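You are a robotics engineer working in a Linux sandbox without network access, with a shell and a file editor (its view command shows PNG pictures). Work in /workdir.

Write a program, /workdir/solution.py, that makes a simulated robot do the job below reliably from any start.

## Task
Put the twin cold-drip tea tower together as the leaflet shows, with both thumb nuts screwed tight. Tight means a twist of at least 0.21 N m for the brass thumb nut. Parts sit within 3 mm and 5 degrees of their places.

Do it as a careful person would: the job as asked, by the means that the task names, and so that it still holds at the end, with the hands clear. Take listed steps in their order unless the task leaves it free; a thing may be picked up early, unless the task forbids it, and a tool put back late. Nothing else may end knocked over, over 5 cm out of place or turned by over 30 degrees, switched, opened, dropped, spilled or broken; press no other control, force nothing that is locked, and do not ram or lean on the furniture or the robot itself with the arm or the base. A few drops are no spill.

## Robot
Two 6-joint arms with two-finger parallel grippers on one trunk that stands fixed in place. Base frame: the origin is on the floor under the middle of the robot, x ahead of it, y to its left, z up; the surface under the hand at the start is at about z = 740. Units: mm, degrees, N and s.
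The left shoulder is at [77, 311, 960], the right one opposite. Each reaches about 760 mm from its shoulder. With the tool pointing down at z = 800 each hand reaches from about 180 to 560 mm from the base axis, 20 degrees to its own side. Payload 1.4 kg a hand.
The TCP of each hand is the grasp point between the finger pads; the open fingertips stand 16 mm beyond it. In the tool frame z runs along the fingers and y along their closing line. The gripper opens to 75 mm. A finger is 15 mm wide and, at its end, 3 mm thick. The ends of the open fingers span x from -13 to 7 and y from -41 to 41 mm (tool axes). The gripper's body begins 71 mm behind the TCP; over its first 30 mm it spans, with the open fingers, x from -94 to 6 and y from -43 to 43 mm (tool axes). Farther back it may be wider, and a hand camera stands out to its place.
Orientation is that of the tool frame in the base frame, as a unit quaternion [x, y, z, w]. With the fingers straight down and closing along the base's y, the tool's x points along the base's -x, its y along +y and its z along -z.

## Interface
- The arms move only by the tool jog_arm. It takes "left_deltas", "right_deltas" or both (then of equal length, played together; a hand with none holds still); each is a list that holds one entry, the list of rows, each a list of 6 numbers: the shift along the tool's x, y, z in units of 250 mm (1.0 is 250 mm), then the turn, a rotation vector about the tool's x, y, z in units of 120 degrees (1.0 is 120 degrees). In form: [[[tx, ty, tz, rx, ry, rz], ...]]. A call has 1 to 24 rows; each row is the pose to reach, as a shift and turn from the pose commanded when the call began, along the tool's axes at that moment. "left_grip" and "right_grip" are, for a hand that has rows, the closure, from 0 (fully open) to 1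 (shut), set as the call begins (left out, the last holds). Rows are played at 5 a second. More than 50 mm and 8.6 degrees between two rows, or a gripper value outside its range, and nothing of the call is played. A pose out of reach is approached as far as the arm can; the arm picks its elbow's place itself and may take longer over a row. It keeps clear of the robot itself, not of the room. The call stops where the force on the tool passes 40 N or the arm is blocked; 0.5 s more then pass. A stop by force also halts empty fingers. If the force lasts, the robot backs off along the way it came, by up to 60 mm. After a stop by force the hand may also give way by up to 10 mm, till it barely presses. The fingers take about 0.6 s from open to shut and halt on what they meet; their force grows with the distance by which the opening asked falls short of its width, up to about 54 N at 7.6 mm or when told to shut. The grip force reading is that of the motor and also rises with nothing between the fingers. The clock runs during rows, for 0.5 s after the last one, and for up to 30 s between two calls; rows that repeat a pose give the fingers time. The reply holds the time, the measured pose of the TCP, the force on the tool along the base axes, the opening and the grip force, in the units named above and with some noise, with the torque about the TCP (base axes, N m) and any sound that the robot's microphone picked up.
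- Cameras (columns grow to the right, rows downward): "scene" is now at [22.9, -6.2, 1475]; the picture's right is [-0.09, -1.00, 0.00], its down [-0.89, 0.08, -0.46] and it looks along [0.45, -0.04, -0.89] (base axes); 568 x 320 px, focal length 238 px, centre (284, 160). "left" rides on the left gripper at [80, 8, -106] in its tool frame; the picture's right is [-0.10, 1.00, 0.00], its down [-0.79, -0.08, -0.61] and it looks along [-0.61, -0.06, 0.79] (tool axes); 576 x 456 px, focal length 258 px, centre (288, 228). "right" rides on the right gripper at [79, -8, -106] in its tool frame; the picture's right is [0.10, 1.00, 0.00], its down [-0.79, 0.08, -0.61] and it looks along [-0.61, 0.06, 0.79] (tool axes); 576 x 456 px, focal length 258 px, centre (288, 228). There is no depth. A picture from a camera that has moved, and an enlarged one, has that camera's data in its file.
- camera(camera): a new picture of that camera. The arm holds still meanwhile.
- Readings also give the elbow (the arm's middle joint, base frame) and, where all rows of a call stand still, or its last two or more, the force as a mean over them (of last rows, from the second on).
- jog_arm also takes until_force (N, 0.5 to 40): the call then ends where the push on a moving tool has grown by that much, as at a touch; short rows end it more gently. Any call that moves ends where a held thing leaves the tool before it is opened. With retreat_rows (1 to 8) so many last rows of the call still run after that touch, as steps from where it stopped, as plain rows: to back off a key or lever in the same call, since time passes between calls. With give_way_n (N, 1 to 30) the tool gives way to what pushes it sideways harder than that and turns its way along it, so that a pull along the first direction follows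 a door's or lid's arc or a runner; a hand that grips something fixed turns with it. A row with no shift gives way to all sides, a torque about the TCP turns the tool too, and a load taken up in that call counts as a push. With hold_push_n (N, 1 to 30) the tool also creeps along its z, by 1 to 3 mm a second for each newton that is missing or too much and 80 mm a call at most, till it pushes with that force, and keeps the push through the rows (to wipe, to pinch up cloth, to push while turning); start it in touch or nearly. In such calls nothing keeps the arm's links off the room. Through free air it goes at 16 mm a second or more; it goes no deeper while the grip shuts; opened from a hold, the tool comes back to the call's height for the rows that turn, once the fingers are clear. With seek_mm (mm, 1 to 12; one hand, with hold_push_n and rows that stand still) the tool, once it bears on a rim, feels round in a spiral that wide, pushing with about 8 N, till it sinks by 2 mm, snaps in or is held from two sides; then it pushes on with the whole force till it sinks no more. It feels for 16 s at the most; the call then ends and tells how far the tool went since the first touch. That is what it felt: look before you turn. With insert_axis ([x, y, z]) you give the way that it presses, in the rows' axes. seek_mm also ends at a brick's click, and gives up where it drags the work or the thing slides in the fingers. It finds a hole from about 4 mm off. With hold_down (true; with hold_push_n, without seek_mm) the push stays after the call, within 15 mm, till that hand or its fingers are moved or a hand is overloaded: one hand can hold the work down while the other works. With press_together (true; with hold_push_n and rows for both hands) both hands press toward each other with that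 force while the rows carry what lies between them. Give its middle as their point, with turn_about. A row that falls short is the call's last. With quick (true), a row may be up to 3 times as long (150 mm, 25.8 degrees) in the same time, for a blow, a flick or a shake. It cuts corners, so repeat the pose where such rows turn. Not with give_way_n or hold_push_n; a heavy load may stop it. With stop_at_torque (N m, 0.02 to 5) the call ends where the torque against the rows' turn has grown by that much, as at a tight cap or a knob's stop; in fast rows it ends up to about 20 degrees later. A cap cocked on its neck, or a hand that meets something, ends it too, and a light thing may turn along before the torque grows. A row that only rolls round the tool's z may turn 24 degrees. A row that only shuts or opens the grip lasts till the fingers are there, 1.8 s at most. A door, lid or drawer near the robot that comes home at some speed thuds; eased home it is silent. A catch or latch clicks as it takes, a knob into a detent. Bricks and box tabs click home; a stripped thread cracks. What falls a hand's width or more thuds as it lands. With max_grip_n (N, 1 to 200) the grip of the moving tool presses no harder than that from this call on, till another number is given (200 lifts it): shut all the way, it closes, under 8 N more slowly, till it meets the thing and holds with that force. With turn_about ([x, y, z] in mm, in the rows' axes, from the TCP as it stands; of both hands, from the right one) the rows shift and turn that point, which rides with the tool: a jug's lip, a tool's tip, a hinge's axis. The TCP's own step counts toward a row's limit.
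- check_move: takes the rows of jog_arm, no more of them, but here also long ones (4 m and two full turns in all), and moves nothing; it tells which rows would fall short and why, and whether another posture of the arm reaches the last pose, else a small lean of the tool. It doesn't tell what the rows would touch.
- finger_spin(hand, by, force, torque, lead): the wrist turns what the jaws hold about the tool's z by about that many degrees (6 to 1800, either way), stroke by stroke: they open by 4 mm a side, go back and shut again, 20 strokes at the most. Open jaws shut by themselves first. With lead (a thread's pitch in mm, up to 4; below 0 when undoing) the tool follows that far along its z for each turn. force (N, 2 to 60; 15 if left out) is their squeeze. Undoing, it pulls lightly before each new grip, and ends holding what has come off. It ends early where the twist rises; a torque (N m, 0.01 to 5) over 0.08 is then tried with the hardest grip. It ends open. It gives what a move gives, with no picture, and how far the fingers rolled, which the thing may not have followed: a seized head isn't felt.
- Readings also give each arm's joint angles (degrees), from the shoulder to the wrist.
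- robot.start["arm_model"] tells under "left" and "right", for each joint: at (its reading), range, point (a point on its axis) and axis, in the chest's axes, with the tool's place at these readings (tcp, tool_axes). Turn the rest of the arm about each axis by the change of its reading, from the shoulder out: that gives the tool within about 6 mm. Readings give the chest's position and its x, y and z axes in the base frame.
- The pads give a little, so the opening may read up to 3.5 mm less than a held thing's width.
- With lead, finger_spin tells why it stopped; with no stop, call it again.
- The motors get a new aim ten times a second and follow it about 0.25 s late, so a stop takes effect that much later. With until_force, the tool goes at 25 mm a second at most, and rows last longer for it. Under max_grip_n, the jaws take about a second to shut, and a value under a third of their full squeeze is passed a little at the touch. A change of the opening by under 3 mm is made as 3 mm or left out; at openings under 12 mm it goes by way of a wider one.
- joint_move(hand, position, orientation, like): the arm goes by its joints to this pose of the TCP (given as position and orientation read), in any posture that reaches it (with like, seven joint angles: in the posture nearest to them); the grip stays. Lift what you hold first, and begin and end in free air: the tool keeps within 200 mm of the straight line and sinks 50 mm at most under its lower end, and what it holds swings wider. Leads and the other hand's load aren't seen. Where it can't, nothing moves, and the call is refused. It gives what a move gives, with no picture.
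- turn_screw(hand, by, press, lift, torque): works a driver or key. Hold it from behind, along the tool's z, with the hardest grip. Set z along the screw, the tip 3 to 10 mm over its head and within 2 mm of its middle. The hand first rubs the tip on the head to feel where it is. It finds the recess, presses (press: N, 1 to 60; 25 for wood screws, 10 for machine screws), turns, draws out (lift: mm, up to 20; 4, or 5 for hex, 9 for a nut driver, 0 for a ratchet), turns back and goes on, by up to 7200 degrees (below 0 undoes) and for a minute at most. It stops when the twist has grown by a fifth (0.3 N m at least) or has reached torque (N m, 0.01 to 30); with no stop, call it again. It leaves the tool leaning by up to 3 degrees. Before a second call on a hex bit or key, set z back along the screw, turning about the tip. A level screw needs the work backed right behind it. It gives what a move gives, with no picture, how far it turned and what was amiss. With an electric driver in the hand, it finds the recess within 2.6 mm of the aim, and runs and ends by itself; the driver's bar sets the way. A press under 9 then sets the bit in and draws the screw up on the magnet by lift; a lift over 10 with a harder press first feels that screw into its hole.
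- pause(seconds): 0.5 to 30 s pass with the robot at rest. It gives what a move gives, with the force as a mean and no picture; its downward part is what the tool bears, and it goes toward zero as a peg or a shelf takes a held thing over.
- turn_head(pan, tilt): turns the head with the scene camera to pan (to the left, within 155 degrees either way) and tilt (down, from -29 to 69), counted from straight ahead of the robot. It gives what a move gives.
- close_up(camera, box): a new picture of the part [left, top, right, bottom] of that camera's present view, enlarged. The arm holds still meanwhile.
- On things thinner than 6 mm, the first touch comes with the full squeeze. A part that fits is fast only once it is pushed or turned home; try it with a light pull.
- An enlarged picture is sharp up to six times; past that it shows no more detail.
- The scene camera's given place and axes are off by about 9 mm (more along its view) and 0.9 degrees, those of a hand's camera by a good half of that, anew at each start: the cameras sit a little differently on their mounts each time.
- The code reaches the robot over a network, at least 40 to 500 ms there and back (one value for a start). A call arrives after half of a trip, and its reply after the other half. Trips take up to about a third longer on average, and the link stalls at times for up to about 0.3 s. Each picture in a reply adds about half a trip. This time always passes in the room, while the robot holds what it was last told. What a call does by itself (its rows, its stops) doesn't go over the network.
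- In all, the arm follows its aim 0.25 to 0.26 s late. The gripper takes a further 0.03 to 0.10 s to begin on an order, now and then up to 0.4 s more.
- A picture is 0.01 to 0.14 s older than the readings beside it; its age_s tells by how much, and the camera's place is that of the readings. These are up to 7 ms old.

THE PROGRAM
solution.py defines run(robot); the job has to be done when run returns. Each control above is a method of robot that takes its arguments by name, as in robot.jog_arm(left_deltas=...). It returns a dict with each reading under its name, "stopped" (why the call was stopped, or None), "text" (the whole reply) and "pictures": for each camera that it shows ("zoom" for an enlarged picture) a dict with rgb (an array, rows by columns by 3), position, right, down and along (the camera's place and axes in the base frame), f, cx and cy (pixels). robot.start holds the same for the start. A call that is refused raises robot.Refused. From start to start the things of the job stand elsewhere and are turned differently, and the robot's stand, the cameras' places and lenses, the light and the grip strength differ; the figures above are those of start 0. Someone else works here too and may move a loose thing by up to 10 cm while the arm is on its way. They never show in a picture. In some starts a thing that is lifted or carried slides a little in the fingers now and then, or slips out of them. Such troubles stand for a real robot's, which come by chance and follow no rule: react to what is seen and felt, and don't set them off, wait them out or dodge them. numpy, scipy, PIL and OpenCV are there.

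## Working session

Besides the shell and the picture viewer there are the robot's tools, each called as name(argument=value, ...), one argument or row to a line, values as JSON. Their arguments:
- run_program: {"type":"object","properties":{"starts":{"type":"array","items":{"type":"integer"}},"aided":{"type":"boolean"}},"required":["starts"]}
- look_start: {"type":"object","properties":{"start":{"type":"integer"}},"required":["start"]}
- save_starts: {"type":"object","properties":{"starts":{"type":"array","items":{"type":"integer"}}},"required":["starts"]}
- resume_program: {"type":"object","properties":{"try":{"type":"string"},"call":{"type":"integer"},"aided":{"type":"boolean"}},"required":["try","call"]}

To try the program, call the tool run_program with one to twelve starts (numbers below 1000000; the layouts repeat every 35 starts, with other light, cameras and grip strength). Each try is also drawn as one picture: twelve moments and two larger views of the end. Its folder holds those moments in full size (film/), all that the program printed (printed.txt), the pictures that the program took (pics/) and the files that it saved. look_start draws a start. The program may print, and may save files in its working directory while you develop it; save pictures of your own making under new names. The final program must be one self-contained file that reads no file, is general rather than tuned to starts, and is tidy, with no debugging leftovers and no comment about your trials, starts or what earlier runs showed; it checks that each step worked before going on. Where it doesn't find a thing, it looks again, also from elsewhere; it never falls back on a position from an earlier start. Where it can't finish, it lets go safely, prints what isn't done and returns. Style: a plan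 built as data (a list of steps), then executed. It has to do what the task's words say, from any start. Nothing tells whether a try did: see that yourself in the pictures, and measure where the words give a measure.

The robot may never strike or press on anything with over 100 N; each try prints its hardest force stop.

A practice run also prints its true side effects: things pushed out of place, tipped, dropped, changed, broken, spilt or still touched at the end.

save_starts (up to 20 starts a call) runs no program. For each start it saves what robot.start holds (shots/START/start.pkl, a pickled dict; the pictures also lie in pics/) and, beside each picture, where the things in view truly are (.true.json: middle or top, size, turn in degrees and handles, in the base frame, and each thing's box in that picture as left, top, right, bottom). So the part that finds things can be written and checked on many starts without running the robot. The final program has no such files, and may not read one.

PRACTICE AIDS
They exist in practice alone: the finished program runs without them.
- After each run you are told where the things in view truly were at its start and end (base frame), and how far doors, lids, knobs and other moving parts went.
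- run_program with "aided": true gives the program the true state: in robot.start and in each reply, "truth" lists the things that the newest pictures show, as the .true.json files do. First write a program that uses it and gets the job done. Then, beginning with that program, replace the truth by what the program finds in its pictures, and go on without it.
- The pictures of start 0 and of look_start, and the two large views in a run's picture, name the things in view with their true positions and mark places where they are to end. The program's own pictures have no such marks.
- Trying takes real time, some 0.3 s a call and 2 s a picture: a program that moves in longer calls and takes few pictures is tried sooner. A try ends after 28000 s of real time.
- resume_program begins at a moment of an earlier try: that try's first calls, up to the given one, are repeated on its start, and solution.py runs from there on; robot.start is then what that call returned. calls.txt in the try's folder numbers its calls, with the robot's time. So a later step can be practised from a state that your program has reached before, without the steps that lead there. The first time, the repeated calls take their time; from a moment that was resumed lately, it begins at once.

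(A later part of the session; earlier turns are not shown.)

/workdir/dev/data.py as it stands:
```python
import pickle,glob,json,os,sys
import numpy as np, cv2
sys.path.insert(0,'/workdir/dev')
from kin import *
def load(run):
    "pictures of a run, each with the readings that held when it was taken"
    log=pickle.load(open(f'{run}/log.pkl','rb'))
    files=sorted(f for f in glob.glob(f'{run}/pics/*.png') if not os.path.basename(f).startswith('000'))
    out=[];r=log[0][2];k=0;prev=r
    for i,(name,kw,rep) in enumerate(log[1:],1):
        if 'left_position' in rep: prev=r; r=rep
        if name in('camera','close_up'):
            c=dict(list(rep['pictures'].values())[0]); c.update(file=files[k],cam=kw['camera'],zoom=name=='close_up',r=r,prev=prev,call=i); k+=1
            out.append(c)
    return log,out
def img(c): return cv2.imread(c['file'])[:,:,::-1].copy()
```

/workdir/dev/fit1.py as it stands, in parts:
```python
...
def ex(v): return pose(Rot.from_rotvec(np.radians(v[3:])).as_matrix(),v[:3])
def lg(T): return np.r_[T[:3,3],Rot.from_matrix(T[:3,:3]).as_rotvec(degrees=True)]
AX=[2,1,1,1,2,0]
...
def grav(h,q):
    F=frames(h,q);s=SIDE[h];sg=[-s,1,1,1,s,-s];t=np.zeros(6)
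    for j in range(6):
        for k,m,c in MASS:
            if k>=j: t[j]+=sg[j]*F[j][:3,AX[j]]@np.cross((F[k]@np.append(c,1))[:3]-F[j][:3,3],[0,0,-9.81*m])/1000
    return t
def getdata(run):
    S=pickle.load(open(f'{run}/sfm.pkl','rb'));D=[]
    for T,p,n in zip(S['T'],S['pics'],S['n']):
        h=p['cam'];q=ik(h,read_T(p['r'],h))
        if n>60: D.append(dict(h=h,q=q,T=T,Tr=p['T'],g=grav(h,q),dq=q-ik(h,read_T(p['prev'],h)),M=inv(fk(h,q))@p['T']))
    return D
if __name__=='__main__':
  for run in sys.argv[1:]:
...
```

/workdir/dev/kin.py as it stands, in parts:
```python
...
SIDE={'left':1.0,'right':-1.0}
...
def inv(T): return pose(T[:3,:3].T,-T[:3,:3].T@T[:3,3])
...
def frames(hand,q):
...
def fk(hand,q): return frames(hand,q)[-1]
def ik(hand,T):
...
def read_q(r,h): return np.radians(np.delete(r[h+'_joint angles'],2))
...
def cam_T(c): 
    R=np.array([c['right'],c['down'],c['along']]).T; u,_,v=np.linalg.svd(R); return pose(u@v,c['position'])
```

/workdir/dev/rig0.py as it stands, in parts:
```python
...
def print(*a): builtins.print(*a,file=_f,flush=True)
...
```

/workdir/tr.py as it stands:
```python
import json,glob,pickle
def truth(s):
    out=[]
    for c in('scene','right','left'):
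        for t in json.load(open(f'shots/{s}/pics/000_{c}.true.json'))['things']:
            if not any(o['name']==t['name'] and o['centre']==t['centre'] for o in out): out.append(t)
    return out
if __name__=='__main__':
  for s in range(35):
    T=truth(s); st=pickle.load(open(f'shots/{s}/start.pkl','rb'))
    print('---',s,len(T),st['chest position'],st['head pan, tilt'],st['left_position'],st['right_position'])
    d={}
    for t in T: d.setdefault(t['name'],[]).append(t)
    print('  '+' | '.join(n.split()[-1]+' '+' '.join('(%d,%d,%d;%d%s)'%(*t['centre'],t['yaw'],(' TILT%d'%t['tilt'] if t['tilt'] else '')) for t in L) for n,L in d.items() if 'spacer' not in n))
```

run_program(
  starts=[11],
  aided=true,
)

```text
start 11: the program ran to its end; ended at 107 s after 64 calls; force stops 0; side effects: none; picture: runs/009_start11/film.png
truly, at the start (base frame, mm): slate tower base middle [472.0, -17.0, 872.0], turned 93.0 degrees; walnut shelf middle [336.0, 320.0, 758.0], turned -94.0 degrees; walnut shelf middle [425.0, 314.0, 758.0], turned -94.0 degrees; bamboo spacer middle [510.0, 358.0, 798.0], turned -92.0 degrees; bamboo spacer middle [505.0, 238.0, 798.0], turned -92.0 degrees; glass flask middle [595.0, -150.0, 779.0], turned 27.0 degrees; amber leaf chamber middle [451.0, -410.0, 776.0], turned 167.0 degrees; steel filter middle [359.0, -369.0, 774.0], turned -171.0 degrees; blue water tank middle [617.0, 42.0, 786.0], turned -75.0 degrees; walnut lid middle [337.0, -469.0, 749.0], turned -88.0 degrees; bamboo spacer middle [508.0, 298.0, 798.0], turned -92.0 degrees; bamboo spacer middle [503.0, 178.0, 798.0], turned -92.0 degrees; glass flask middle [469.0, -304.0, 779.0], turned 23.0 degrees; amber leaf chamber middle [653.0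, -497.0, 776.0], turned -156.0 degrees; steel filter middle [310.0, -233.0, 774.0], turned -118.0 degrees; blue water tank middle [744.0, -342.0, 786.0], turned 68.0 degrees
truly, at the end (base frame, mm): slate tower base middle [472.0, -17.0, 872.0], turned 93.0 degrees; walnut shelf middle [336.0, 320.0, 758.0], turned -94.0 degrees; walnut shelf middle [425.0, 314.0, 758.0], turned -94.0 degrees; bamboo spacer middle [510.0, 358.0, 798.0], turned -92.0 degrees; bamboo spacer middle [505.0, 238.0, 798.0], turned -92.0 degrees; glass flask middle [595.0, -150.0, 779.0], turned 27.0 degrees; amber leaf chamber middle [451.0, -410.0, 776.0], turned 167.0 degrees; steel filter middle [359.0, -369.0, 774.0], turned -171.0 degrees; blue water tank middle [617.0, 42.0, 786.0], turned -75.0 degrees; walnut lid middle [337.0, -469.0, 749.0], turned -88.0 degrees; bamboo spacer middle [508.0, 298.0, 798.0], turned -92.0 degrees; bamboo spacer middle [503.0, 178.0, 798.0], turned -92.0 degrees; glass flask middle [469.0, -304.0, 779.0], turned 23.0 degrees; amber leaf chamber middle [653.0, -497.0, 776.0], turned -156.0 degrees; steel filter middle [310.0, -233.0, 774.0], turned -118.0 degrees; blue water tank middle [744.0, -342.0, 786.0], turned 68.0 degrees
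```

```bash
cd /workdir; grep -h "^Q" runs/009_start*/out.txt; python3 - <<'EOF'
import pickle
log=pickle.load(open('/workdir/runs/008_start11/log.pkl','rb'))
for i in range(27,38):
    n,kw,r=log[i]; print(i,n,r['t'],r['right_position'],r['right_contact_force'],[l for l in r['text'].split('\n') if not l.startswith(('left','right_','chest','head','t:','right joints'))])
EOF
```

```text
Q 20,20,10,0,0 [ 0.8 -1.5  3. ] [ 0.3 -1.1  2.3] [ 0.7 -0.2  3.1] [-1.5  0.3  0.1] [-1.2 -0.2  3.6] [-0.6 -1.   4.4] [-5.6, 1.2, -0.7]
Q 10,20,10,0,0 [0.7 0.8 1.9] [-0.9  0.4  0.3] [ 0.5 -0.2  2.3] [0.2 0.6 1.2] [0.3 0.1 2.5] [-1.7 -0.3  0.1] [1.1, 0.5, -0.4]
Q 5,10,15,20,10,0,0 [ 0.7 -1.2  3.1] [-0.7  0.4  1.4] [ 0.  -0.9  3.3] [ 0.  -0.3  2.6] [0.9 0.  3.5] [-0.4 -1.   1.7] [-0.4, 0.9, 2.1]
Q 0,20,20,10,0,0 [0.  0.1 2.5] [-0.7  0.4  1.8] [-1.5  0.6  1.5] [-2.8  0.5  1.3] [-1.1  0.5  3.8] [-1.9 -0.1  1.5] [0.3, -0.5, 0.9]
Q 40,20,0 [0.9 0.4 2.2] [ 0.7 -0.6  1.9] [ 1.5 -0.4  4.3] [0.4 0.2 0.8] [ 0.6 -1.5  0.9] [0.2 0.6 3.1] [1.4, -0.4, 4.3]
Q -20 [ 0.6 -1.3  2.1] [-0.5 -0.7 -4.6] [-0.5 -0.2 -2.4] [-0.1 -0.9 -3.2] [ 0.3  0.  -6.1] [-0.3 -0.6 -4.8] [0.3, 0.6, -1.3]
Q y20 [ 1.1 -1.4 -0.5] [-1.5  1.  -2.2] [-0.3  0.4 -0.1] [-0.5 -0.5 -0.1] [-0.3 -0.2  0.5] [-0.9 -1.4  0.1] [-2.2, 1.4, 0.1]
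Q slowback [ 1.  -1.9  3. ] [-1.6  0.2  0.3] [-0.5 -0.7  2.2] [-0.9 -0.4  3.1] [-0.9 -0.1  1.9] [-0.2  0.4  1.9] [0.3, 1.1, 1.2]
Q 10,10,5 [ 0.5 -0.1  3.2] [-0.5  0.6  2. ] [-1.2 -0.3  1.9] [-1.2  1.   1.8] [-1.2 -0.3  0.7] [-1.   0.4  0.4] [1.2, 0.3, 1.2]
27 joint_move 56.2 [517.8, -377.2, 1026.7] [0.8, -1.2, 1.1] []
28 jog_arm 58.0 [518.7, -378.4, 1003.2] [-0.4, 0.3, 0.0] []
29 jog_arm 59.8 [519.0, -380.1, 1002.2] [0.8, 0.5, 3.1] []
30 jog_arm 61.6 [519.4, -379.0, 1005.4] [0.0, 0.4, 0.7] []
31 jog_arm 63.4 [520.0, -380.2, 1003.9] [1.9, 0.1, 2.0] []
32 jog_arm 65.2 [519.8, -378.9, 1001.5] [0.0, -0.4, 0.1] []
33 jog_arm 66.5 [520.2, -378.9, 995.7] [2.8, -1.1, 3.3] []
34 jog_arm 68.9 [517.7, -376.7, 1009.5] [1.3, -0.4, 0.0] []
35 jog_arm 71.3 [518.9, -379.9, 1006.1] [1.0, 1.0, 0.1] []
36 jog_arm 73.6 [519.5, -379.9, 1000.7] [2.2, -0.3, 2.2] []
37 jog_arm 76.1 [519.9, -380.7, 1001.5] [0.5, -0.4, 0.9] []
```

```bash
cd /workdir
cat > dev/rect.py <<'EOF'
from fit1 import *
CAL={'left':([-3.19,-3.83,.1,-.11,.42,.5],[-1.18,.23,-.43,3.64,1.23,-1.29],[0,.04,.07,.21,1.15,0],[0,.01,-.01,.09,.02,0]),'right':([2.12,2,-3.29,.19,-.55,-.48],[1.63,-.01,-.3,-.62,.11,1.11],[0,.05,.03,.11,-.12,0],[0,.25,-.01,.1,.08,0])}
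log,pics=load('/workdir/runs/006_start11')
P={}
for h in SIDE:
    Ms=[inv(fk(h,read_q(p['r'],h)))@cam_T(p) for p in pics if p['cam']==h];M=Ms[0]@ex(np.mean([lg(inv(Ms[0])@m) for m in Ms],0))
    for p in pics:
        if p['cam']==h:
            q=ik(h,cam_T(p)@inv(M));g=grav(h,q);c=CAL[h]
            dq=np.array(c[1])+c[2]*g+c[3]*np.tanh(g/.05);dq[0]-=.115*np.sign(q[0]-read_q(p['prev'],h)[0])
            p['T']=fk(h,q+np.radians(dq))@M@ex(np.array(c[0]))
for p in pics:
    if p['cam']=='scene': p['T']=cam_T(p)
    P[int(os.path.basename(p['file'])[:3])]=p
def proj(p,X):
    v=(X-p['T'][:3,3])@p['T'][:3,:3];return v[...,:2]/v[...,2:]*p['f']+[p['cx']-.5,p['cy']-.5]
def rect(p,O,U,V,ur,vr,k=6,gain=1.3):
    us=np.arange(ur[0],ur[1],1/k);vs=np.arange(vr[1],vr[0],-1/k)
    X=np.array(O)+us[None,:,None]*np.array(U)+vs[:,None,None]*np.array(V);uv=proj(p,X).astype(np.float32)
    I=cv2.remap(img(p),uv[...,0],uv[...,1],cv2.INTER_CUBIC);I=np.clip(255*(I/255.)**.8*gain,0,255).astype(np.uint8)
    for u in range(int(ur[0]),int(ur[1])):
        for v in range(int(vr[0]),int(vr[1])):
            if u%5==0 and v%5==0: cv2.circle(I,(int((u-ur[0])*k),int((vr[1]-v)*k)),1,(255,255,0) if u%10==0 and v%10==0 else (255,0,255),-1)
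    for u in range(int(ur[0]),int(ur[1])):
        if u%10==0 and (k>3 or u%20==0): cv2.putText(I,str(u),(int((u-ur[0])*k)-8,12),0,.4,(255,255,255))
    for v in range(int(vr[0]),int(vr[1])):
        if v%10==0: cv2.putText(I,str(v),(0,int((vr[1]-v)*k)+4),0,.4,(255,255,255))
    return I
def side(p,O,ur,vr,k=6):
    d=np.array(O)-p['T'][:3,3];U=np.array([d[1],-d[0],0])/np.hypot(*d[:2]);return rect(p,O,U,[0,0,1],ur,vr,k)
def row(L):
    h=max(i.shape[0] for i in L);return np.hstack([np.pad(i,((0,h-i.shape[0]),(0,4),(0,0))) for i in L])
def save(rows,f='/tmp/a.png'):
    R=[row(r) for r in rows];w=max(r.shape[1] for r in R);cv2.imwrite(f,np.vstack([np.pad(r,((0,4),(0,w-r.shape[1]),(0,0))) for r in R])[:,:,::-1])
if __name__=='__main__':
    save([[side(P[10],(469,-304,740),(-35,35),(-12,92),5),side(P[15],(451,-410,740),(-30,30),(-12,92),5),side(P[20],(359,-369,740),(-25,25),(-12,92),5),side(P[25],(744,-342,740),(-35,35),(-8,100),5),side(P[36],(477.8,-126.8,960),(-12,12),(0,50),11)],
          [side(P[53],(567.5,296,810),(-22,22),(-5,35),9),side(P[48],(565,236,810),(-15,15),(-5,35),9),rect(P[45],(508,298,848),(1,0,0),(0,1,0),(-16,16),(-16,16),11),rect(P[27],(337,-469,759),(1,0,0),(0,1,0),(-35,35),(-35,35),5)]])
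EOF
cd dev; python3 rect.py
```

```text
(no output)
```

View /tmp/a.png

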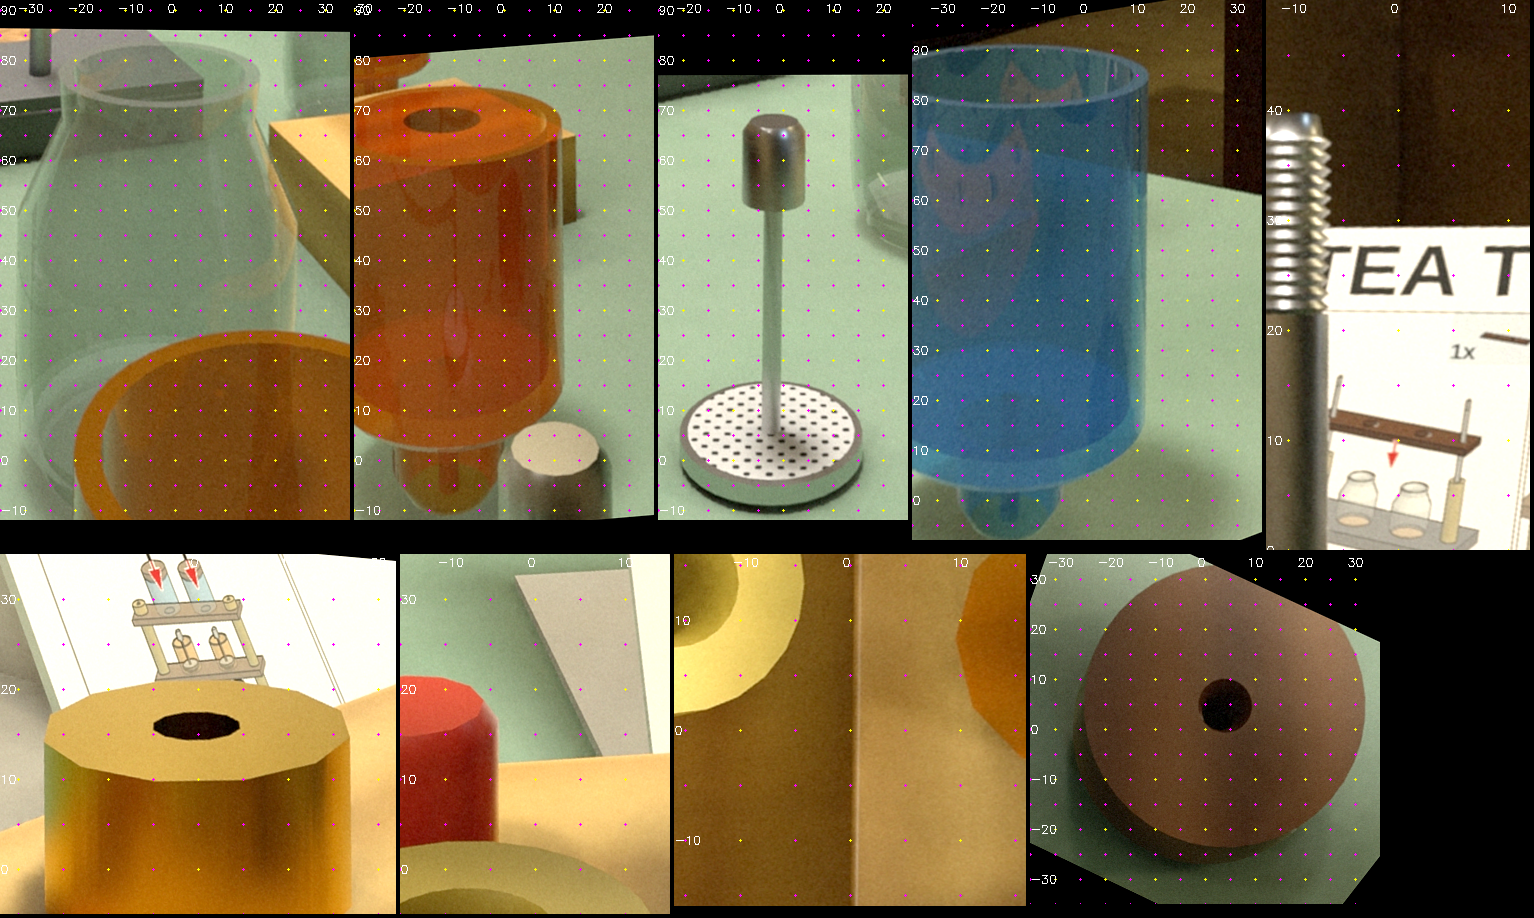

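```bash
cd /workdir; cat > dev/fit3.py <<'EOF'
from fit1 import *
def jac(h,q,T):
    F=frames(h,q);s=SIDE[h];sg=[-s,1,1,1,s,-s];J=np.zeros((6,6))
    for j in range(6):
        a=sg[j]*F[j][:3,AX[j]];J[:3,j]=T[:3,:3].T@np.cross(a,T[:3,3]-F[j][:3,3])*np.pi/180;J[3:,j]=T[:3,:3].T@a
    return J
for run in sys.argv[1:]:
    DD=getdata(run);S=pickle.load(open(run+'/sfm.pkl','rb'));X=S['X']
    print(run)
    for h in SIDE:
        D=[d for d in DD if d['h']==h]
        Ms=[d['M'] for d in D];M=Ms[0]@ex(np.mean([lg(inv(Ms[0])@m) for m in Ms],0))
        for d in D: d['M']=M; d['q']=ik(h,d['Tr']@inv(M))
        c=np.array([60,300*SIDE[h],920]);x=np.zeros(7+12);sig=np.r_[20,20,20,2,2,1e-3,2,4,4,4,.5,.5,.5,np.full(6,3)]
        for it in range(8):
            Js=[];rs=[]
            for d in D:
                q=d['q']+np.radians(x[13:]+d['g']*[0,.04,.08,.2,.5,0]-np.sign(d['dq'])*[.115,0,0,.015,.035,.04]+np.tanh(d['g']/.05)*[0,.05,0,.08,.05,0])
                T=fk(h,q)@M@ex(x[7:13])
                def G(x):
                    S=d['T'].copy();S[:3,3]=(S[:3,3]-[400,0,800])*(1+x[6]/100)+[400,0,800]-c;S=ex(x[:6])@S;S[:3,3]+=c;return lg(inv(T)@S)
                r=G(x);J=np.zeros((6,len(x)))
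                for k in range(7): J[:,k]=-(G(x[:7]+np.eye(7)[k]*.01)-r)/.01
                J[:,7:13]=np.eye(6);J[:,13:]=jac(h,q,T);Js.append(J);rs.append(r)
            rs=np.array(rs);w=1/np.array([.5,.5,.5,.07,.07,.07]);w=w/np.sqrt(1+(rs*w/2)**2)
            A=(np.array(Js)*w[:,:,None]).reshape(-1,len(x));H=A.T@A+np.diag(sig**-2.);x+=np.linalg.solve(H,A.T@(rs*w).ravel()-x/sig**2)
        print(h,'mad',1.48*np.median(abs(rs),0),'\n   root',x[:7],'m',x[7:13],'o',x[13:]);print('   sd',np.sqrt(np.diag(np.linalg.inv(H))))
EOF
python3 dev/fit3.py runs/005_start11 runs/005_start9 runs/005_start17
```

```text
runs/005_start11
left mad [0.58 0.48 0.32 0.04 0.07 0.07] 
   root [-12.56   6.5    4.41   0.05   0.74  -0.     0.07] m [-3.25 -3.42  0.03 -0.15  0.42  0.51] o [-0.4  -0.13 -0.6   3.76  1.37 -1.34]
   sd [0.38 0.46 0.79 0.04 0.05 0.   0.11 1.06 0.48 0.38 0.03 0.29 0.38 0.04 0.07 0.15 0.13 0.03 0.48]
right mad [0.37 0.57 0.37 0.04 0.05 0.03] 
   root [-4.32  6.62 -0.09 -0.03  1.4  -0.    0.55] m [ 2.05  0.7  -2.44  0.21 -0.56 -0.48] o [ 1.    0.53 -0.58 -0.72  0.07  1.23]
   sd [0.46 0.6  0.8  0.04 0.04 0.   0.13 1.06 0.51 0.47 0.03 0.29 0.38 0.04 0.08 0.15 0.11 0.03 0.48]
runs/005_start9
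left mad [0.33 0.54 0.37 0.07 0.08 0.08] 
   root [12.45 -7.46 -6.7  -0.14 -0.74  0.    1.04] m [-2.83  0.94 -2.1   0.01  0.07  0.21] o [ 0.64  0.47 -0.78 -2.88 -0.98 -1.11]
   sd [0.37 0.43 0.75 0.03 0.04 0.   0.11 1.05 0.41 0.36 0.03 0.29 0.38 0.04 0.07 0.18 0.15 0.03 0.48]
right mad [0.45 0.35 0.34 0.06 0.08 0.05] 
   root [ 7.68 -8.06 -8.87  0.04 -1.22  0.    1.02] m [-3.65 -0.61 -2.2  -0.26 -0.12 -0.03] o [-1.19 -0.33  0.32 -0.51 -0.69 -2.66]
   sd [0.35 0.44 0.74 0.04 0.04 0.   0.1  1.07 0.48 0.44 0.03 0.29 0.38 0.04 0.06 0.13 0.11 0.03 0.48]
runs/005_start17
left mad [0.5  0.57 0.56 0.05 0.07 0.05] 
   root [-1.31  3.7   0.14 -0.26 -0.21 -0.   -0.7 ] m [-1.2   0.48  2.48 -0.13  0.43  0.41] o [-1.11  0.15 -0.36  0.53 -0.57 -0.61]
   sd [0.4  0.45 0.76 0.04 0.04 0.   0.12 1.03 0.5  0.4  0.03 0.29 0.38 0.04 0.07 0.17 0.14 0.03 0.48]
right mad [0.44 0.38 0.33 0.05 0.06 0.06] 
   root [ 2.47  5.31  0.13 -0.3  -0.45 -0.   -0.65] m [ 2.12  0.31 -0.92 -0.2   0.14  0.09] o [ 1.89  0.02 -0.56 -2.57  2.11  2.25]
   sd [0.39 0.53 0.8  0.04 0.04 0.   0.11 1.04 0.47 0.44 0.03 0.29 0.38 0.04 0.07 0.13 0.11 0.03 0.48]
```

```bash
mkdir -p /workdir/src; cd /workdir
cat > src/10_geometry.py <<'EOF'
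"""Builds the twin cold-drip tea tower.

The program calibrates its cameras and arms against the things on the table, then works through
PLAN. Every part is found by fitting its outline to pictures, fetched along collision-checked
paths, seated while the cameras watch it, and checked before the next step begins.
Lengths are in mm; poses are 4 x 4 matrices in the base frame.
"""
import itertools

import cv2
import numpy as np
from scipy.spatial import ConvexHull
from scipy.spatial.transform import Rotation

# ---------------------------------------------------------------------------- poses

DEG = np.pi / 180
UP = np.array([0.0, 0.0, 1.0])
TABLE = 740.0


def pose(turn=None, at=(0, 0, 0)):
    matrix = np.eye(4)
    if turn is not None:
        matrix[:3, :3] = turn
    matrix[:3, 3] = at
    return matrix


def shift(x, y, z):
    return pose(at=(x, y, z))


def rotation(vector):
    return cv2.Rodrigues(np.asarray(vector, float))[0]


def spin(axis, angle):
    return pose(rotation(np.eye(3)[axis] * angle))


def inverse(T):
    return pose(T[:3, :3].T, -T[:3, :3].T @ T[:3, 3])


def nudge(twist):
    return pose(rotation(twist[3:]), twist[:3])


def twist_of(T):
    return np.r_[T[:3, 3], Rotation.from_matrix(T[:3, :3]).as_rotvec()]


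def apply(T, points):
    return np.asarray(points, float) @ T[:3, :3].T + T[:3, 3]


def moved(T, offset):
    return pose(T[:3, :3], T[:3, 3] + offset)


def blend(A, B, share):
    turn = twist_of(inverse(A) @ B)[3:] * share
    return pose(A[:3, :3] @ rotation(turn), A[:3, 3] + (B[:3, 3] - A[:3, 3]) * share)


def unit(v):
    return v / np.maximum(np.linalg.norm(v, axis=-1, keepdims=True), 1e-9)


def angle_between(a, b):
    return np.arccos(np.clip(unit(a) @ unit(b), -1, 1))


def turn_onto(a, b):
    """The shortest rotation that takes direction a to direction b."""
    return rotation(unit(np.cross(a, b)) * angle_between(a, b))


def heading(T):
    return np.arctan2(T[1, 0], T[0, 0])


def skew(v):
    return np.array([[0, -v[2], v[1]], [v[2], 0, -v[0]], [-v[1], v[0], 0]])


def spread(shifts, turns):
    """Standard deviations of a pose (mm, degrees) as a matrix that maps unit noise to a twist."""
    sigma = np.r_[np.broadcast_to(shifts, 3), np.broadcast_to(turns, 3) * DEG]
    return np.diag(sigma)[:, sigma > 0]
EOF
cat > src/20_shapes.py <<'EOF'


# ---------------------------------------------------------------------------- shapes

FACES = 14


def padded(planes):
    return np.vstack([planes, np.repeat(planes[-1:], FACES - len(planes), 0)])


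class Shape:
    """Visible edges (circles, sides of cones, straight lines) and convex solids of a rigid thing."""

    def __init__(self):
        self.rings, self.walls, self.lines = np.zeros((0, 4)), np.zeros((0, 6)), np.zeros((0, 2, 3))
        self.planes, self.corners = np.zeros((0, FACES, 4)), []

    def ring(self, radius, z, at=(0, 0)):
        self.rings = np.vstack([self.rings, [*at, z, radius]])
        return self

    def line(self, a, b):
        self.lines = np.vstack([self.lines, [[a, b]]])
        return self

    def solid(self, planes, corners):
        self.planes = np.vstack([self.planes, [padded(planes)]])
        self.corners.append(np.array(corners, float))
        return self

    def lathe(self, outline, rings=(), at=(0, 0)):
        """A turned body; outline and rings are (radius, height) pairs."""
        around = np.arange(12) * np.pi / 6
        c, s = np.cos(around), np.sin(around)
        for (r0, z0), (r1, z1) in zip(outline, outline[1:]):
            if z1 > z0:
                self.walls = np.vstack([self.walls, [*at, z0, r0, z1, r1]])
                slope = (r1 - r0) / (z1 - z0)
                sides = np.c_[c, s, -slope + 0 * c, slope * z0 - 0.98 * r0 - c * at[0] - s * at[1]]
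                corners = [np.c_[at[0] + r * c, at[1] + r * s, z + 0 * c] for r, z in ((r0, z0), (r1, z1))]
                self.solid(np.vstack([sides / np.hypot(1, slope), [[0, 0, -1, z0], [0, 0, 1, -z1]]]), np.vstack(corners))
        for radius, z in rings:
            self.ring(radius, z, at)
        return self

    def hull(self, corners):
        return self.solid(np.unique(ConvexHull(corners).equations.round(4), axis=0), corners)

    def box(self, xs, ys, zs, edges=True):
        corners = np.array(list(itertools.product(xs, ys, zs)), float)
        for a, b in itertools.combinations(corners, 2):
            if edges and (a != b).sum() == 1:
                self.line(a, b)
        return self.hull(corners)

    def planes_at(self, T):
        return self.planes @ inverse(T)

    def contour(self, eye, step):
        """Points about a step apart on the edges as seen from eye, their tangents and edge numbers."""
        points, tangents = [], []
        segments = list(self.lines)
        for x, y, z0, r0, z1, r1 in self.walls:
            radius_at_eye = r0 + (r1 - r0) * (eye[2] - z0) / (z1 - z0)
            cosine = radius_at_eye / max(np.hypot(eye[0] - x, eye[1] - y), 1e-6)
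            if abs(cosine) < 0.97:
                for a in np.arctan2(eye[1] - y, eye[0] - x) + np.arccos(cosine) * np.array([-1, 1]):
                    segments.append(np.array([[x + r * np.cos(a), y + r * np.sin(a), z] for r, z in ((r0, z0), (r1, z1))]))
        for a, b in segments:
            count = int(min(np.linalg.norm(b - a) / step, 40))
            points.append(a + (b - a) * ((np.arange(count) + 1) / (count + 1))[:, None])
            tangents.append(np.tile(unit(b - a), (count, 1)))
        for x, y, z, radius in self.rings:
            a = np.linspace(0, 2 * np.pi, int(np.clip(2 * np.pi * radius / step, 8, 48)), endpoint=False)
            points.append(np.c_[x + radius * np.cos(a), y + radius * np.sin(a), z + 0 * a])
            tangents.append(np.c_[-np.sin(a), np.cos(a), 0 * a])
        edges = np.repeat(np.arange(len(points)), [len(p) for p in points])
        return np.vstack(points), np.vstack(tangents), edges


def hidden(points, eye, planes):
    """Which points lie behind one of the convex solids, seen from eye."""
    if not len(planes) or not len(points):
        return np.zeros(len(points), bool)
    at_eye = (planes[..., :3] @ eye + planes[..., 3]).astype(np.float32)
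    at_point = (planes[..., :3] @ points.T + planes[..., 3:]).astype(np.float32)
    near = ~((at_eye > 0) & (at_point.min(2) > 0)).any(1)
    at_eye, at_point = at_eye[near][..., None], at_point[near]
    rise = at_eye - at_point
    crossing = -at_point / np.where(np.abs(rise) < 1e-6, 1e-6, rise)
    enters = np.where(rise <= -1e-6, crossing, 0).max(1)
    leaves = np.where(rise > -1e-6, crossing, 1).min(1)
    return (np.maximum(enters, 0) < np.minimum(leaves, 1)).any(0)


def grown(planes, margin):
    return planes - np.array([0, 0, 0, margin])


ROD_X, SEAT_X = 110.0, 42.0
SLAB, ROD_TOP = 14.0, 264.0


def base_shape():
    shape = Shape().box((-135, 135), (-55, 55), (0, SLAB))
    for side in (-1, 1):
        shape.lathe([(4.4, SLAB), (4.4, ROD_TOP - 2), (3.2, ROD_TOP)], [(3.2, ROD_TOP)], (side * ROD_X, 0))
        shape.ring(25, SLAB, (side * SEAT_X, 0))
    return shape


def shelf_shape():
    shape = Shape().box((-130, 130), (-28, 28), (0, 12))
    for side, z in itertools.product((-1, 1), (0, 12)):
        shape.ring(5.3, z, (side * ROD_X, 0)).ring(12, z, (side * SEAT_X, 0))
    return shape


def vessel_shape(radius, height, wall):
    outline = [(7, 0), (10.5, 4), (10.5, 14), (radius, 14), (radius, height)]
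    return Shape().lathe(outline, [(7, 0), (radius, 14), (radius, height), (radius - wall, height)])


SHAPES = {
    "base": base_shape(),
    "shelf": shelf_shape(),
    "spacer": Shape().lathe([(11.92, 0), (11.92, 100)], [(11.92, 0), (11.92, 100), (5.8, 0), (5.8, 100)]),
    "flask": Shape().lathe([(24, 0), (29, 6), (29, 50), (20, 70), (20, 79)], [(29, 6), (20, 79), (17, 79)]),
    "chamber": vessel_shape(23, 72, 3),
    "tank": vessel_shape(28, 92, 2.5),
    "filter": Shape().lathe([(18.5, 1.5), (18.5, 6), (2, 6), (2, 52), (6.2, 52), (6.2, 68)], [(18.5, 1.5), (18.5, 6), (6.2, 52), (5.2, 68)]),
    "lid": Shape().lathe([(25, 0), (25, 7), (28.5, 7), (28.5, 19)], [(28.5, 7), (28.5, 19), (5.2, 19)]),
    "nut": Shape().lathe([(16.7, 0), (16.7, 18)], [(16.7, 0), (16.7, 18), (4.7, 0), (4.7, 18)]),
    "needle": Shape().lathe([(2, 0), (2, 75), (8.8, 75), (8.8, 95)], [(8.8, 75), (7.5, 95)]),
}
EOF
cat > src/30_fitting.py <<'EOF'


# ---------------------------------------------------------------------------- fitting outlines to pictures

class View:
    """A picture with its lens, and the solids of the robot that hide things in it."""

    def __init__(self, rgb, f, centre, blockers=np.zeros((0, FACES, 4))):
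        self.rgb, self.f, self.centre, self.blockers = rgb, f, np.array(centre) - 0.5, blockers
        self.size = np.array(rgb.shape[1::-1])
        self.forget()
        self.grain = max(0.35, np.median(np.linalg.norm(np.diff(self.smooth()[::3], axis=1), axis=2)))

    def forget(self):
        self._smooth, self._lines = None, {}

    def smooth(self):
        if self._smooth is None:
            self._smooth = cv2.GaussianBlur(self.rgb.astype(np.float32), (0, 0), 0.6)
        return self._smooth

    def line_field(self, blur):
        """Direction of the edge at each pixel as a doubled angle, with a length that tends to 1 on clear edges."""
        if 0 not in self._lines:
            image = cv2.GaussianBlur(self.smooth(), (0, 0), 0.6)
            gx, gy = (cv2.Sobel(image, -1, *d, scale=1 / 8) for d in ((1, 0), (0, 1)))
            xx, yy, xy = (np.einsum("ijk,ijk->ij", a, b) for a, b in ((gx, gx), (gy, gy), (gx, gy)))
            self._lines[0] = np.dstack([xx - yy, 2 * xy]) / (xx + yy + np.float32(1.2 * self.grain) ** 2)[..., None]
        if blur not in self._lines:
            self._lines[blur] = cv2.GaussianBlur(self._lines[0], (0, 0), blur) * np.float32(np.hypot(1, blur / 1.5))
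        return self._lines[blur]

    def project(self, local):
        return local[..., :2] / np.maximum(local[..., 2:], 1) * self.f + self.centre

    def inside(self, pixels, border=3):
        return ((pixels >= border) & (pixels <= self.size - 1 - border)).all(-1)

    def match(self, pixels, normals, blur=0):
        """How well edges run through the pixels; the last axes are samples and coordinates."""
        field = self.line_field(blur).reshape(-1, 2)
        x = np.clip(pixels[..., 0] + 0.5, 0, self.size[0] - 1).astype(np.int32)
        y = np.clip(pixels[..., 1] + 0.5, 0, self.size[1] - 1).astype(np.int32)
        doubled = np.c_[normals[:, 0] ** 2 - normals[:, 1] ** 2, 2 * normals[:, 0] * normals[:, 1]].astype(np.float32)
        found = np.take(field, y * self.size[0] + x, axis=0)
        return found.reshape(*found.shape[:-2], -1) @ doubled.ravel() / len(normals)

    def edge_offsets(self, pixels, normals, edges, reach):
        """Distance along each normal to the nearest clear edge, and how clear that edge is (0 to 1)."""
        steps = np.arange(-np.ceil(reach) - 1.5, np.ceil(reach) + 1.6, 0.5)
        along = np.c_[-normals[:, 1], normals[:, 0]]
        grid = pixels[:, None] + steps[:, None] * normals[:, None]
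        colours = sum(cv2.remap(self.smooth(), (grid + k * along[:, None]).astype(np.float32), None,
                                cv2.INTER_LINEAR, borderMode=cv2.BORDER_REPLICATE) for k in (-2, -1, 0, 1, 2)) / 5
        slope = np.linalg.norm(colours[:, 3:] - colours[:, :-3], axis=2) / 1.5
        slope = (slope[:, 1:] + slope[:, :-1]) / 2
        steps = steps[2:-2]
        left, middle, right = slope[:, :-2], slope[:, 1:-1], slope[:, 2:]
        clear = middle ** 2 / (middle ** 2 + (2 * self.grain) ** 2)
        merit = np.where((middle >= left) & (middle > right),
                         clear * middle ** 0.3 * np.exp(-0.5 * (steps[1:-1] / (0.6 * reach)) ** 2), 0)
        best = np.arange(len(pixels)), merit.argmax(1)
        bend = np.minimum(left[best] - 2 * middle[best] + right[best], -1e-6)
        offsets = steps[1:-1][best[1]] + np.clip(0.25 * (left[best] - right[best]) / bend, -0.25, 0.25)
        return offsets, np.where(merit[best] > 0, clear[best], 0)


class Node:
    """A pose: its parent's, then a fixed step, then a twist made of the unknowns in columns."""

    def __init__(self, parent, step, columns=None, basis=None):
        self.parent, self.step, self.columns, self.basis = parent, step, columns, basis


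class Sighting:
    """One shape in one picture, and what its edges say about the pose between them."""

    def __init__(self, view, camera, node, shape, others, slack):
        self.view, self.camera, self.node, self.shape, self.others, self.slack = view, camera, node, shape, others, slack
        self.points, self.quality, self.count, self.used = None, 0.0, 0, False


class Adjustment:
    """Least-squares estimate of linked poses from outlines in pictures. All unknowns have unit priors."""

    def __init__(self):
        self.x, self.sightings, self.cache = np.zeros(0), [], {}
        self.random = np.random.default_rng(0)

    def unknowns(self, count):
        self.x, self.cache = np.r_[self.x, np.zeros(count)], {}
        return np.arange(len(self.x) - count, len(self.x))

    def node(self, step, basis=None, parent=None):
        return Node(parent, step, None if basis is None else self.unknowns(basis.shape[1]), basis)

    def evaluate(self, node):
        """The node's pose, and the derivative of its twist about the base origin by the unknowns."""
        if node is None:
            return np.eye(4), np.zeros((6, len(self.x)))
        if node not in self.cache:
            T, slope = self.evaluate(node.parent)
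            T = T @ node.step
            if node.basis is not None:
                before, T, slope = T[:3, :3], T @ nudge(node.basis @ self.x[node.columns]), slope.copy()
                turns = (before + T[:3, :3]) / 2 @ node.basis[3:]
                slope[:, node.columns] += np.vstack([before @ node.basis[:3] + skew(T[:3, 3]) @ turns, turns])
            self.cache[node] = T, slope
        return self.cache[node]

    def pose(self, node):
        return self.evaluate(node)[0]

    def relative_slope(self, s):
        return self.evaluate(s.node)[1] - self.evaluate(s.camera)[1]

    def project(self, s):
        """Pixels of the sighting's points and their derivatives by a twist about the base origin."""
        camera, world = self.pose(s.camera), apply(self.pose(s.node), s.points)
        local = apply(inverse(camera), world)
        depth = np.maximum(local[:, 2:], 1)
        by_point = np.stack([camera[:3, k] - camera[:3, 2] * local[:, k:k + 1] / depth for k in (0, 1)], 1)
        by_point *= (s.view.f / depth)[..., None]
        return s.view.project(local), np.concatenate([by_point, np.cross(world[:, None], by_point)], 2)

    def sample(self, s):
        """Chooses the visible points of the outline at the present estimate."""
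        T, camera = self.pose(s.node), self.pose(s.camera)
        eye, relative = camera[:3, 3], inverse(camera) @ T
        s.scale = s.view.f / np.linalg.norm(apply(relative, np.vstack(s.shape.corners).mean(0)))
        points, tangents, edges = s.shape.contour(apply(inverse(T), eye), 5 / s.scale)
        local = apply(relative, points)
        pixels = s.view.project(local)
        along = s.view.project(apply(relative, points + 0.1 * tangents)) - pixels
        keep = s.view.inside(pixels) & (local[:, 2] > 30) & (np.linalg.norm(along, axis=1) > 0.015 * s.view.f / np.abs(local[:, 2]))
        solids = grown(np.vstack([s.shape.planes_at(T), s.others]), -0.6)
        keep[keep] = ~hidden(apply(T, points[keep]), eye, np.vstack([solids, s.view.blockers]))
        along = unit(along[keep])
        s.points, s.normals, s.edges, s.count = points[keep], np.c_[along[:, 1], -along[:, 0]], edges[keep], keep.sum()
        return s.count >= 12

    def measure(self, s, reach):
        s.used = self.sample(s)
        s.quality = 0.0
        if s.used:
            pixels = self.project(s)[0]
            offsets, s.clear = s.view.edge_offsets(pixels, s.normals, s.edges, reach)
            s.targets = pixels + offsets[:, None] * s.normals
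            s.tolerance = np.hypot(0.35 * reach, s.slack * s.scale)
            s.quality = np.mean(s.clear * np.exp(-0.5 * offsets ** 2 / (0.8 ** 2 + (2 * s.slack * s.scale) ** 2)))

    def normal_equations(self):
        matrix, vector = np.eye(len(self.x)), -self.x
        for s in self.sightings:
            if s.used:
                pixels, slopes = self.project(s)
                misses, rows = ((s.targets - pixels) * s.normals).sum(1), np.einsum("ij,ijk->ik", s.normals, slopes)
                trust = s.clear ** 2 / (1 + (misses / s.tolerance) ** 2) ** 2
                shared = (0.2 ** 2 + (s.slack * s.scale) ** 2) * np.bincount(s.edges, trust)[s.edges]
                weighted = rows.T * (trust / (0.4 ** 2 + shared))
                relative = self.relative_slope(s)
                matrix += relative.T @ (weighted @ rows) @ relative
                vector = vector + relative.T @ (weighted @ misses)
        return matrix, vector

    def solve(self, rounds=2):
        for _ in range(rounds):
            self.x, self.cache = self.x + np.linalg.solve(*self.normal_equations()), {}

    def covariance(self):
        return np.linalg.inv(self.normal_equations()[0])

    def doubt(self, node, point=(0, 0, 0), against=None):
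        """Standard deviation in mm of a point on the node along its worst direction."""
        T, slope = self.evaluate(node)
        slope = slope - self.evaluate(against)[1]
        rows = slope[:3] - skew(apply(T, point)) @ slope[3:]
        return np.sqrt(np.linalg.eigvalsh(rows @ self.covariance() @ rows.T)[-1])

    def search(self, s):
        """Moves the estimate to where the outline best meets the edges, within what is not yet known."""
        if not self.sample(s):
            return
        covariance, relative = self.covariance(), self.relative_slope(s)
        pick = slice(None, None, max(1, s.count // 120))
        pixels, slopes = (a[pick] for a in self.project(s))
        flat = slopes.reshape(-1, 6)
        metric = np.linalg.cholesky(flat.T @ flat / len(pixels) + 1e-9 * np.eye(6)).T @ relative
        variances, axes = np.linalg.eigh(metric @ covariance @ metric.T)
        sigmas = np.sqrt(np.maximum(variances, 1e-9))
        if sigmas[-1] < 0.6:
            return
        modes = covariance @ metric.T @ axes / sigmas
        shifts = (flat @ relative @ modes).astype(np.float32)
        trials = self.random.normal(size=(int(np.clip(40 * sigmas[-1] * sigmas[-2], 150, 2500)), 6)) * 1.3
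        trials[0] = 0
        for blur in [b for b in (5, 2.5, 1.2) if b < 0.5 * sigmas[-1]] + [0, 0, 0]:
            places = pixels.astype(np.float32) + (trials.astype(np.float32) @ shifts.T).reshape(len(trials), -1, 2)
            best = trials[np.argsort(0.004 * (trials ** 2).sum(1) - s.view.match(places, s.normals[pick], blur))[:12]]
            scatter = np.minimum(0.7, max(0.5, 0.6 * blur) / sigmas)
            trials = np.vstack([best, np.repeat(best, 25, 0) + self.random.normal(size=(300, 6)) * scatter])
        self.x, self.cache = self.x + modes @ best[0], {}
        if np.linalg.norm(best[0] * sigmas) > 12 and not getattr(s, "searched", False):
            s.searched = True
            self.search(s)

    def see(self, view, camera, node, shape, others=np.zeros((0, FACES, 4)), slack=0.15, least=0.3):
        """Adds a sighting and updates the estimate; takes it back if the outline is not in the picture."""
        s = Sighting(view, camera, node, shape, others, slack)
        before = self.x.copy()
        self.search(s)
        self.sightings.append(s)
        for reach in (3, 2):
            self.measure(s, reach)
            self.solve()
        self.measure(s, 2)
        if s.quality < least:
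            self.sightings.pop()
            s.used, self.x, self.cache = False, before, {}
        return s

    def polish(self, rounds=2):
        for _ in range(rounds):
            for s in self.sightings:
                self.measure(s, 2)
            self.solve()
EOF
cat > build.py <<'EOF'
import glob,sys
src=''.join(open(f).read() for f in sorted(glob.glob('/workdir/src/*.py')))
open('/workdir/dev/sol.py','w').write(src)
if len(sys.argv)>1:
    extra=''.join('\n\n'+open(f).read() for f in sys.argv[1:] if f!='final')
    open('/workdir/solution.py','w').write(src+extra)
EOF
cat > dev/viz.py <<'EOF'
import numpy as np,cv2
def overlay(adj,sightings,k=2,gain=1.0,crop=False):
    v=sightings[0].view
    I=cv2.resize(np.clip(255*(v.rgb/255.)**.8*gain,0,255).astype(np.uint8),None,fx=k,fy=k,interpolation=cv2.INTER_CUBIC);allp=[]
    for s in sightings:
        if s.points is None or not len(s.points): continue
        px=adj.project(s)[0];allp.append(px)
        ok=np.abs(((s.targets-px)*s.normals).sum(1))<max(1,s.tolerance) if s.used and len(s.targets)==len(px) else np.zeros(len(px),bool)
        for p,o,c in zip((px+.5)*k-.5,ok,s.clear if s.used and len(s.clear)==len(px) else ok):
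            cv2.circle(I,(int(p[0]*16),int(p[1]*16)),14,(0,255,0) if o and c>.4 else (255,0,255),-1,cv2.LINE_AA,4)
    if crop and allp:
        P=np.vstack(allp)*k;lo=np.maximum(P.min(0)-25,0).astype(int);hi=(P.max(0)+25).astype(int);I=I[lo[1]:hi[1],lo[0]:hi[0]]
    return np.ascontiguousarray(I)
def label(I,t):
    cv2.putText(I,t,(3,13),0,.45,(0,0,0),3);cv2.putText(I,t,(3,13),0,.45,(255,255,0),1);return I
def sheet(ims,f='/tmp/a.png',W=1800):
    rows=[[]];w=0
    for i in ims:
        if w+i.shape[1]>W and rows[-1]: rows.append([]);w=0
        rows[-1].append(i);w+=i.shape[1]+3
    R=[np.hstack([np.pad(i,((0,max(j.shape[0] for j in r)-i.shape[0]+3),(0,3),(0,0))) for i in r]) for r in rows];w=max(r.shape[1] for r in R)
    cv2.imwrite(f,np.vstack([np.pad(r,((0,0),(0,w-r.shape[1]),(0,0))) for r in R])[:,:,::-1])
EOF
python3 build.py; cat > dev/align.py <<'EOF'
# similarity from the SfM frame to the true frame, by edges of base, shelves and spacers at their true places
import sys,pickle,time;sys.path[:0]=['/workdir/dev','/workdir']
from sol import *
from viz import *
from tr import truth
from data import img
np.set_printoptions(precision=2,suppress=True,linewidth=170)
def things(s):
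    out=[]
    for t in truth(s):
        k=t['name'].split()[-1]
        if t['tilt']==0: out.append((k,shift(*t['centre'][:2],t['foot_top_z'][0])@spin(2,t['yaw']*DEG)))
    return out
if __name__=='__main__':
    run=sys.argv[1];s=int(run.split('start')[1]);S=pickle.load(open(run+'/sfm.pkl','rb'));TH=things(s)
    adj=Adjustment();root=adj.node(shift(400,0,800),spread(6,.8));sc=adj.unknowns(1)
    nodes=[(k,adj.node(T,spread((.3,.3,0),(0,0,.3)))) for k,T in TH if k in('base','shelf','spacer')]
    ims=[];t0=time.time()
    for i in range(0,len(S['T']),3):
        T=shift(-400,0,-800)@S['T'][i];p=S['pics'][i]
        if S['n'][i]<80: continue
        cam=adj.node(pose(T[:3,:3]),spread(.4,.05),Node(root,pose(at=T[:3,3]),sc,np.r_[T[:3,3]*.01,0,0,0][:,None]))
        v=View(img(p),p['f'],(p['cx'],p['cy']))
        L=[adj.see(v,cam,n,SHAPES[k],np.vstack([SHAPES[a].planes_at(b) for a,b in TH])) for k,n in nodes]
        print(i,[(round(x.quality,2),int(x.count)) for x in L].__repr__().replace('np.float64',''))
        if i%12==0: ims.append(L)
    adj.polish();print(time.time()-t0,'root',twist_of(shift(-400,0,-800)@adj.pose(root))/[1,1,1,DEG,DEG,DEG],'scale',adj.x[sc])
    R=adj.pose(root);k=1+adj.x[sc][0]*.01
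    S['Ttrue']=[R@pose(T[:3,:3],(T[:3,3]-[400,0,800])*k) for T in S['T']];S['Xtrue']=apply(R,(S['X']-[400,0,800])*k);pickle.dump(S,open(run+'/sfm.pkl','wb'))
    sheet([overlay(adj,L,1.5)[:450] for L in ims])
EOF
python3 dev/align.py runs/005_start11
```

```text
0 [((0.71), 290), ((0.49), 18), ((0.46), 86), ((0.45), 26), ((0.31), 29), ((0.32), 26), ((0.33), 27)]
3 [((0.66), 291), ((0.48), 98), ((0.46), 95), ((0.54), 32), ((0.38), 35), ((0.46), 33), ((0.48), 35)]
6 [((0.61), 287), ((0.49), 98), ((0.5), 95), ((0.59), 32), ((0.37), 35), ((0.53), 33), ((0.48), 35)]
9 [((0.59), 316), ((0.43), 77), ((0.51), 95), ((0.73), 25), ((0.67), 26), ((0.71), 26), ((0.43), 27)]
12 [((0.51), 311), ((0.51), 101), ((0.5), 101), ((0.61), 32), ((0.24), 34), ((0.45), 34), ((0.08), 37)]
15 [((0.59), 285), ((0.46), 95), ((0.55), 92), ((0.62), 32), ((0.43), 34), ((0.44), 32), ((0.47), 35)]
18 [((0.49), 321), ((0.31), 113), ((0.48), 107), ((0.56), 35), ((0.51), 36), ((0.65), 37), ((0.56), 39)]
21 [((0.56), 323), ((0.43), 113), ((0.53), 107), ((0.51), 35), ((0.63), 37), ((0.56), 37), ((0.59), 39)]
24 [((0.61), 226), ((0.49), 84), ((0.5), 92), ((0.55), 33), ((0.52), 33), ((0.52), 32), ((0.54), 35)]
30 [((0.66), 292), ((0.59), 85), ((0.44), 89), ((0.69), 24), ((0.54), 20), ((0.56), 24), ((0.48), 22)]
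33 [((0.63), 219), ((0.54), 73), ((0.54), 160), ((0.47), 46), ((0.6), 43), ((0.51), 46), ((0.63), 41)]
36 [((0.53), 330), (0.0, 0), (0.0, 1), (0.0, 0), ((0.52), 52), (0.0, 0), ((0.54), 68)]
39 [((0.64), 266), ((0.66), 32), ((0.67), 28), (0.0, 0), ((0.38), 13), (0.0, 0), ((0.48), 46)]
42 [((0.68), 234), ((0.54), 82), ((0.53), 89), ((0.36), 28), ((0.51), 50), ((0.45), 52), ((0.59), 46)]
45 [((0.51), 272), ((0.67), 26), ((0.71), 32), (0.0, 0), ((0.45), 34), (0.0, 0), ((0.45), 43)]
48 [((0.7), 254), ((0.67), 23), ((0.68), 64), ((0.32), 42), ((0.55), 43), ((0.61), 43), ((0.58), 42)]
51 [((0.62), 309), ((0.58), 168), ((0.67), 157), ((0.57), 43), ((0.6), 46), ((0.27), 46), ((0.6), 46)]
54 [((0.53), 277), ((0.62), 111), ((0.64), 131), ((0.56), 31), ((0.53), 40), ((0.57), 40), ((0.41), 43)]
57 [((0.7), 299), (0.0, 0), (0.0, 4), (0.0, 0), ((0.42), 23), (0.0, 0), ((0.56), 47)]
60 [((0.6), 235), ((0.65), 141), ((0.71), 127), ((0.75), 29), ((0.64), 41), ((0.64), 40), ((0.67), 41)]
63 [((0.43), 278), ((0.7), 143), ((0.71), 128), ((0.69), 39), ((0.6), 38), ((0.63), 38), ((0.65), 39)]
11.0215322971344 root [-2.86  0.52 -6.05  0.63  0.84 -0.92] scale [-0.38]
```

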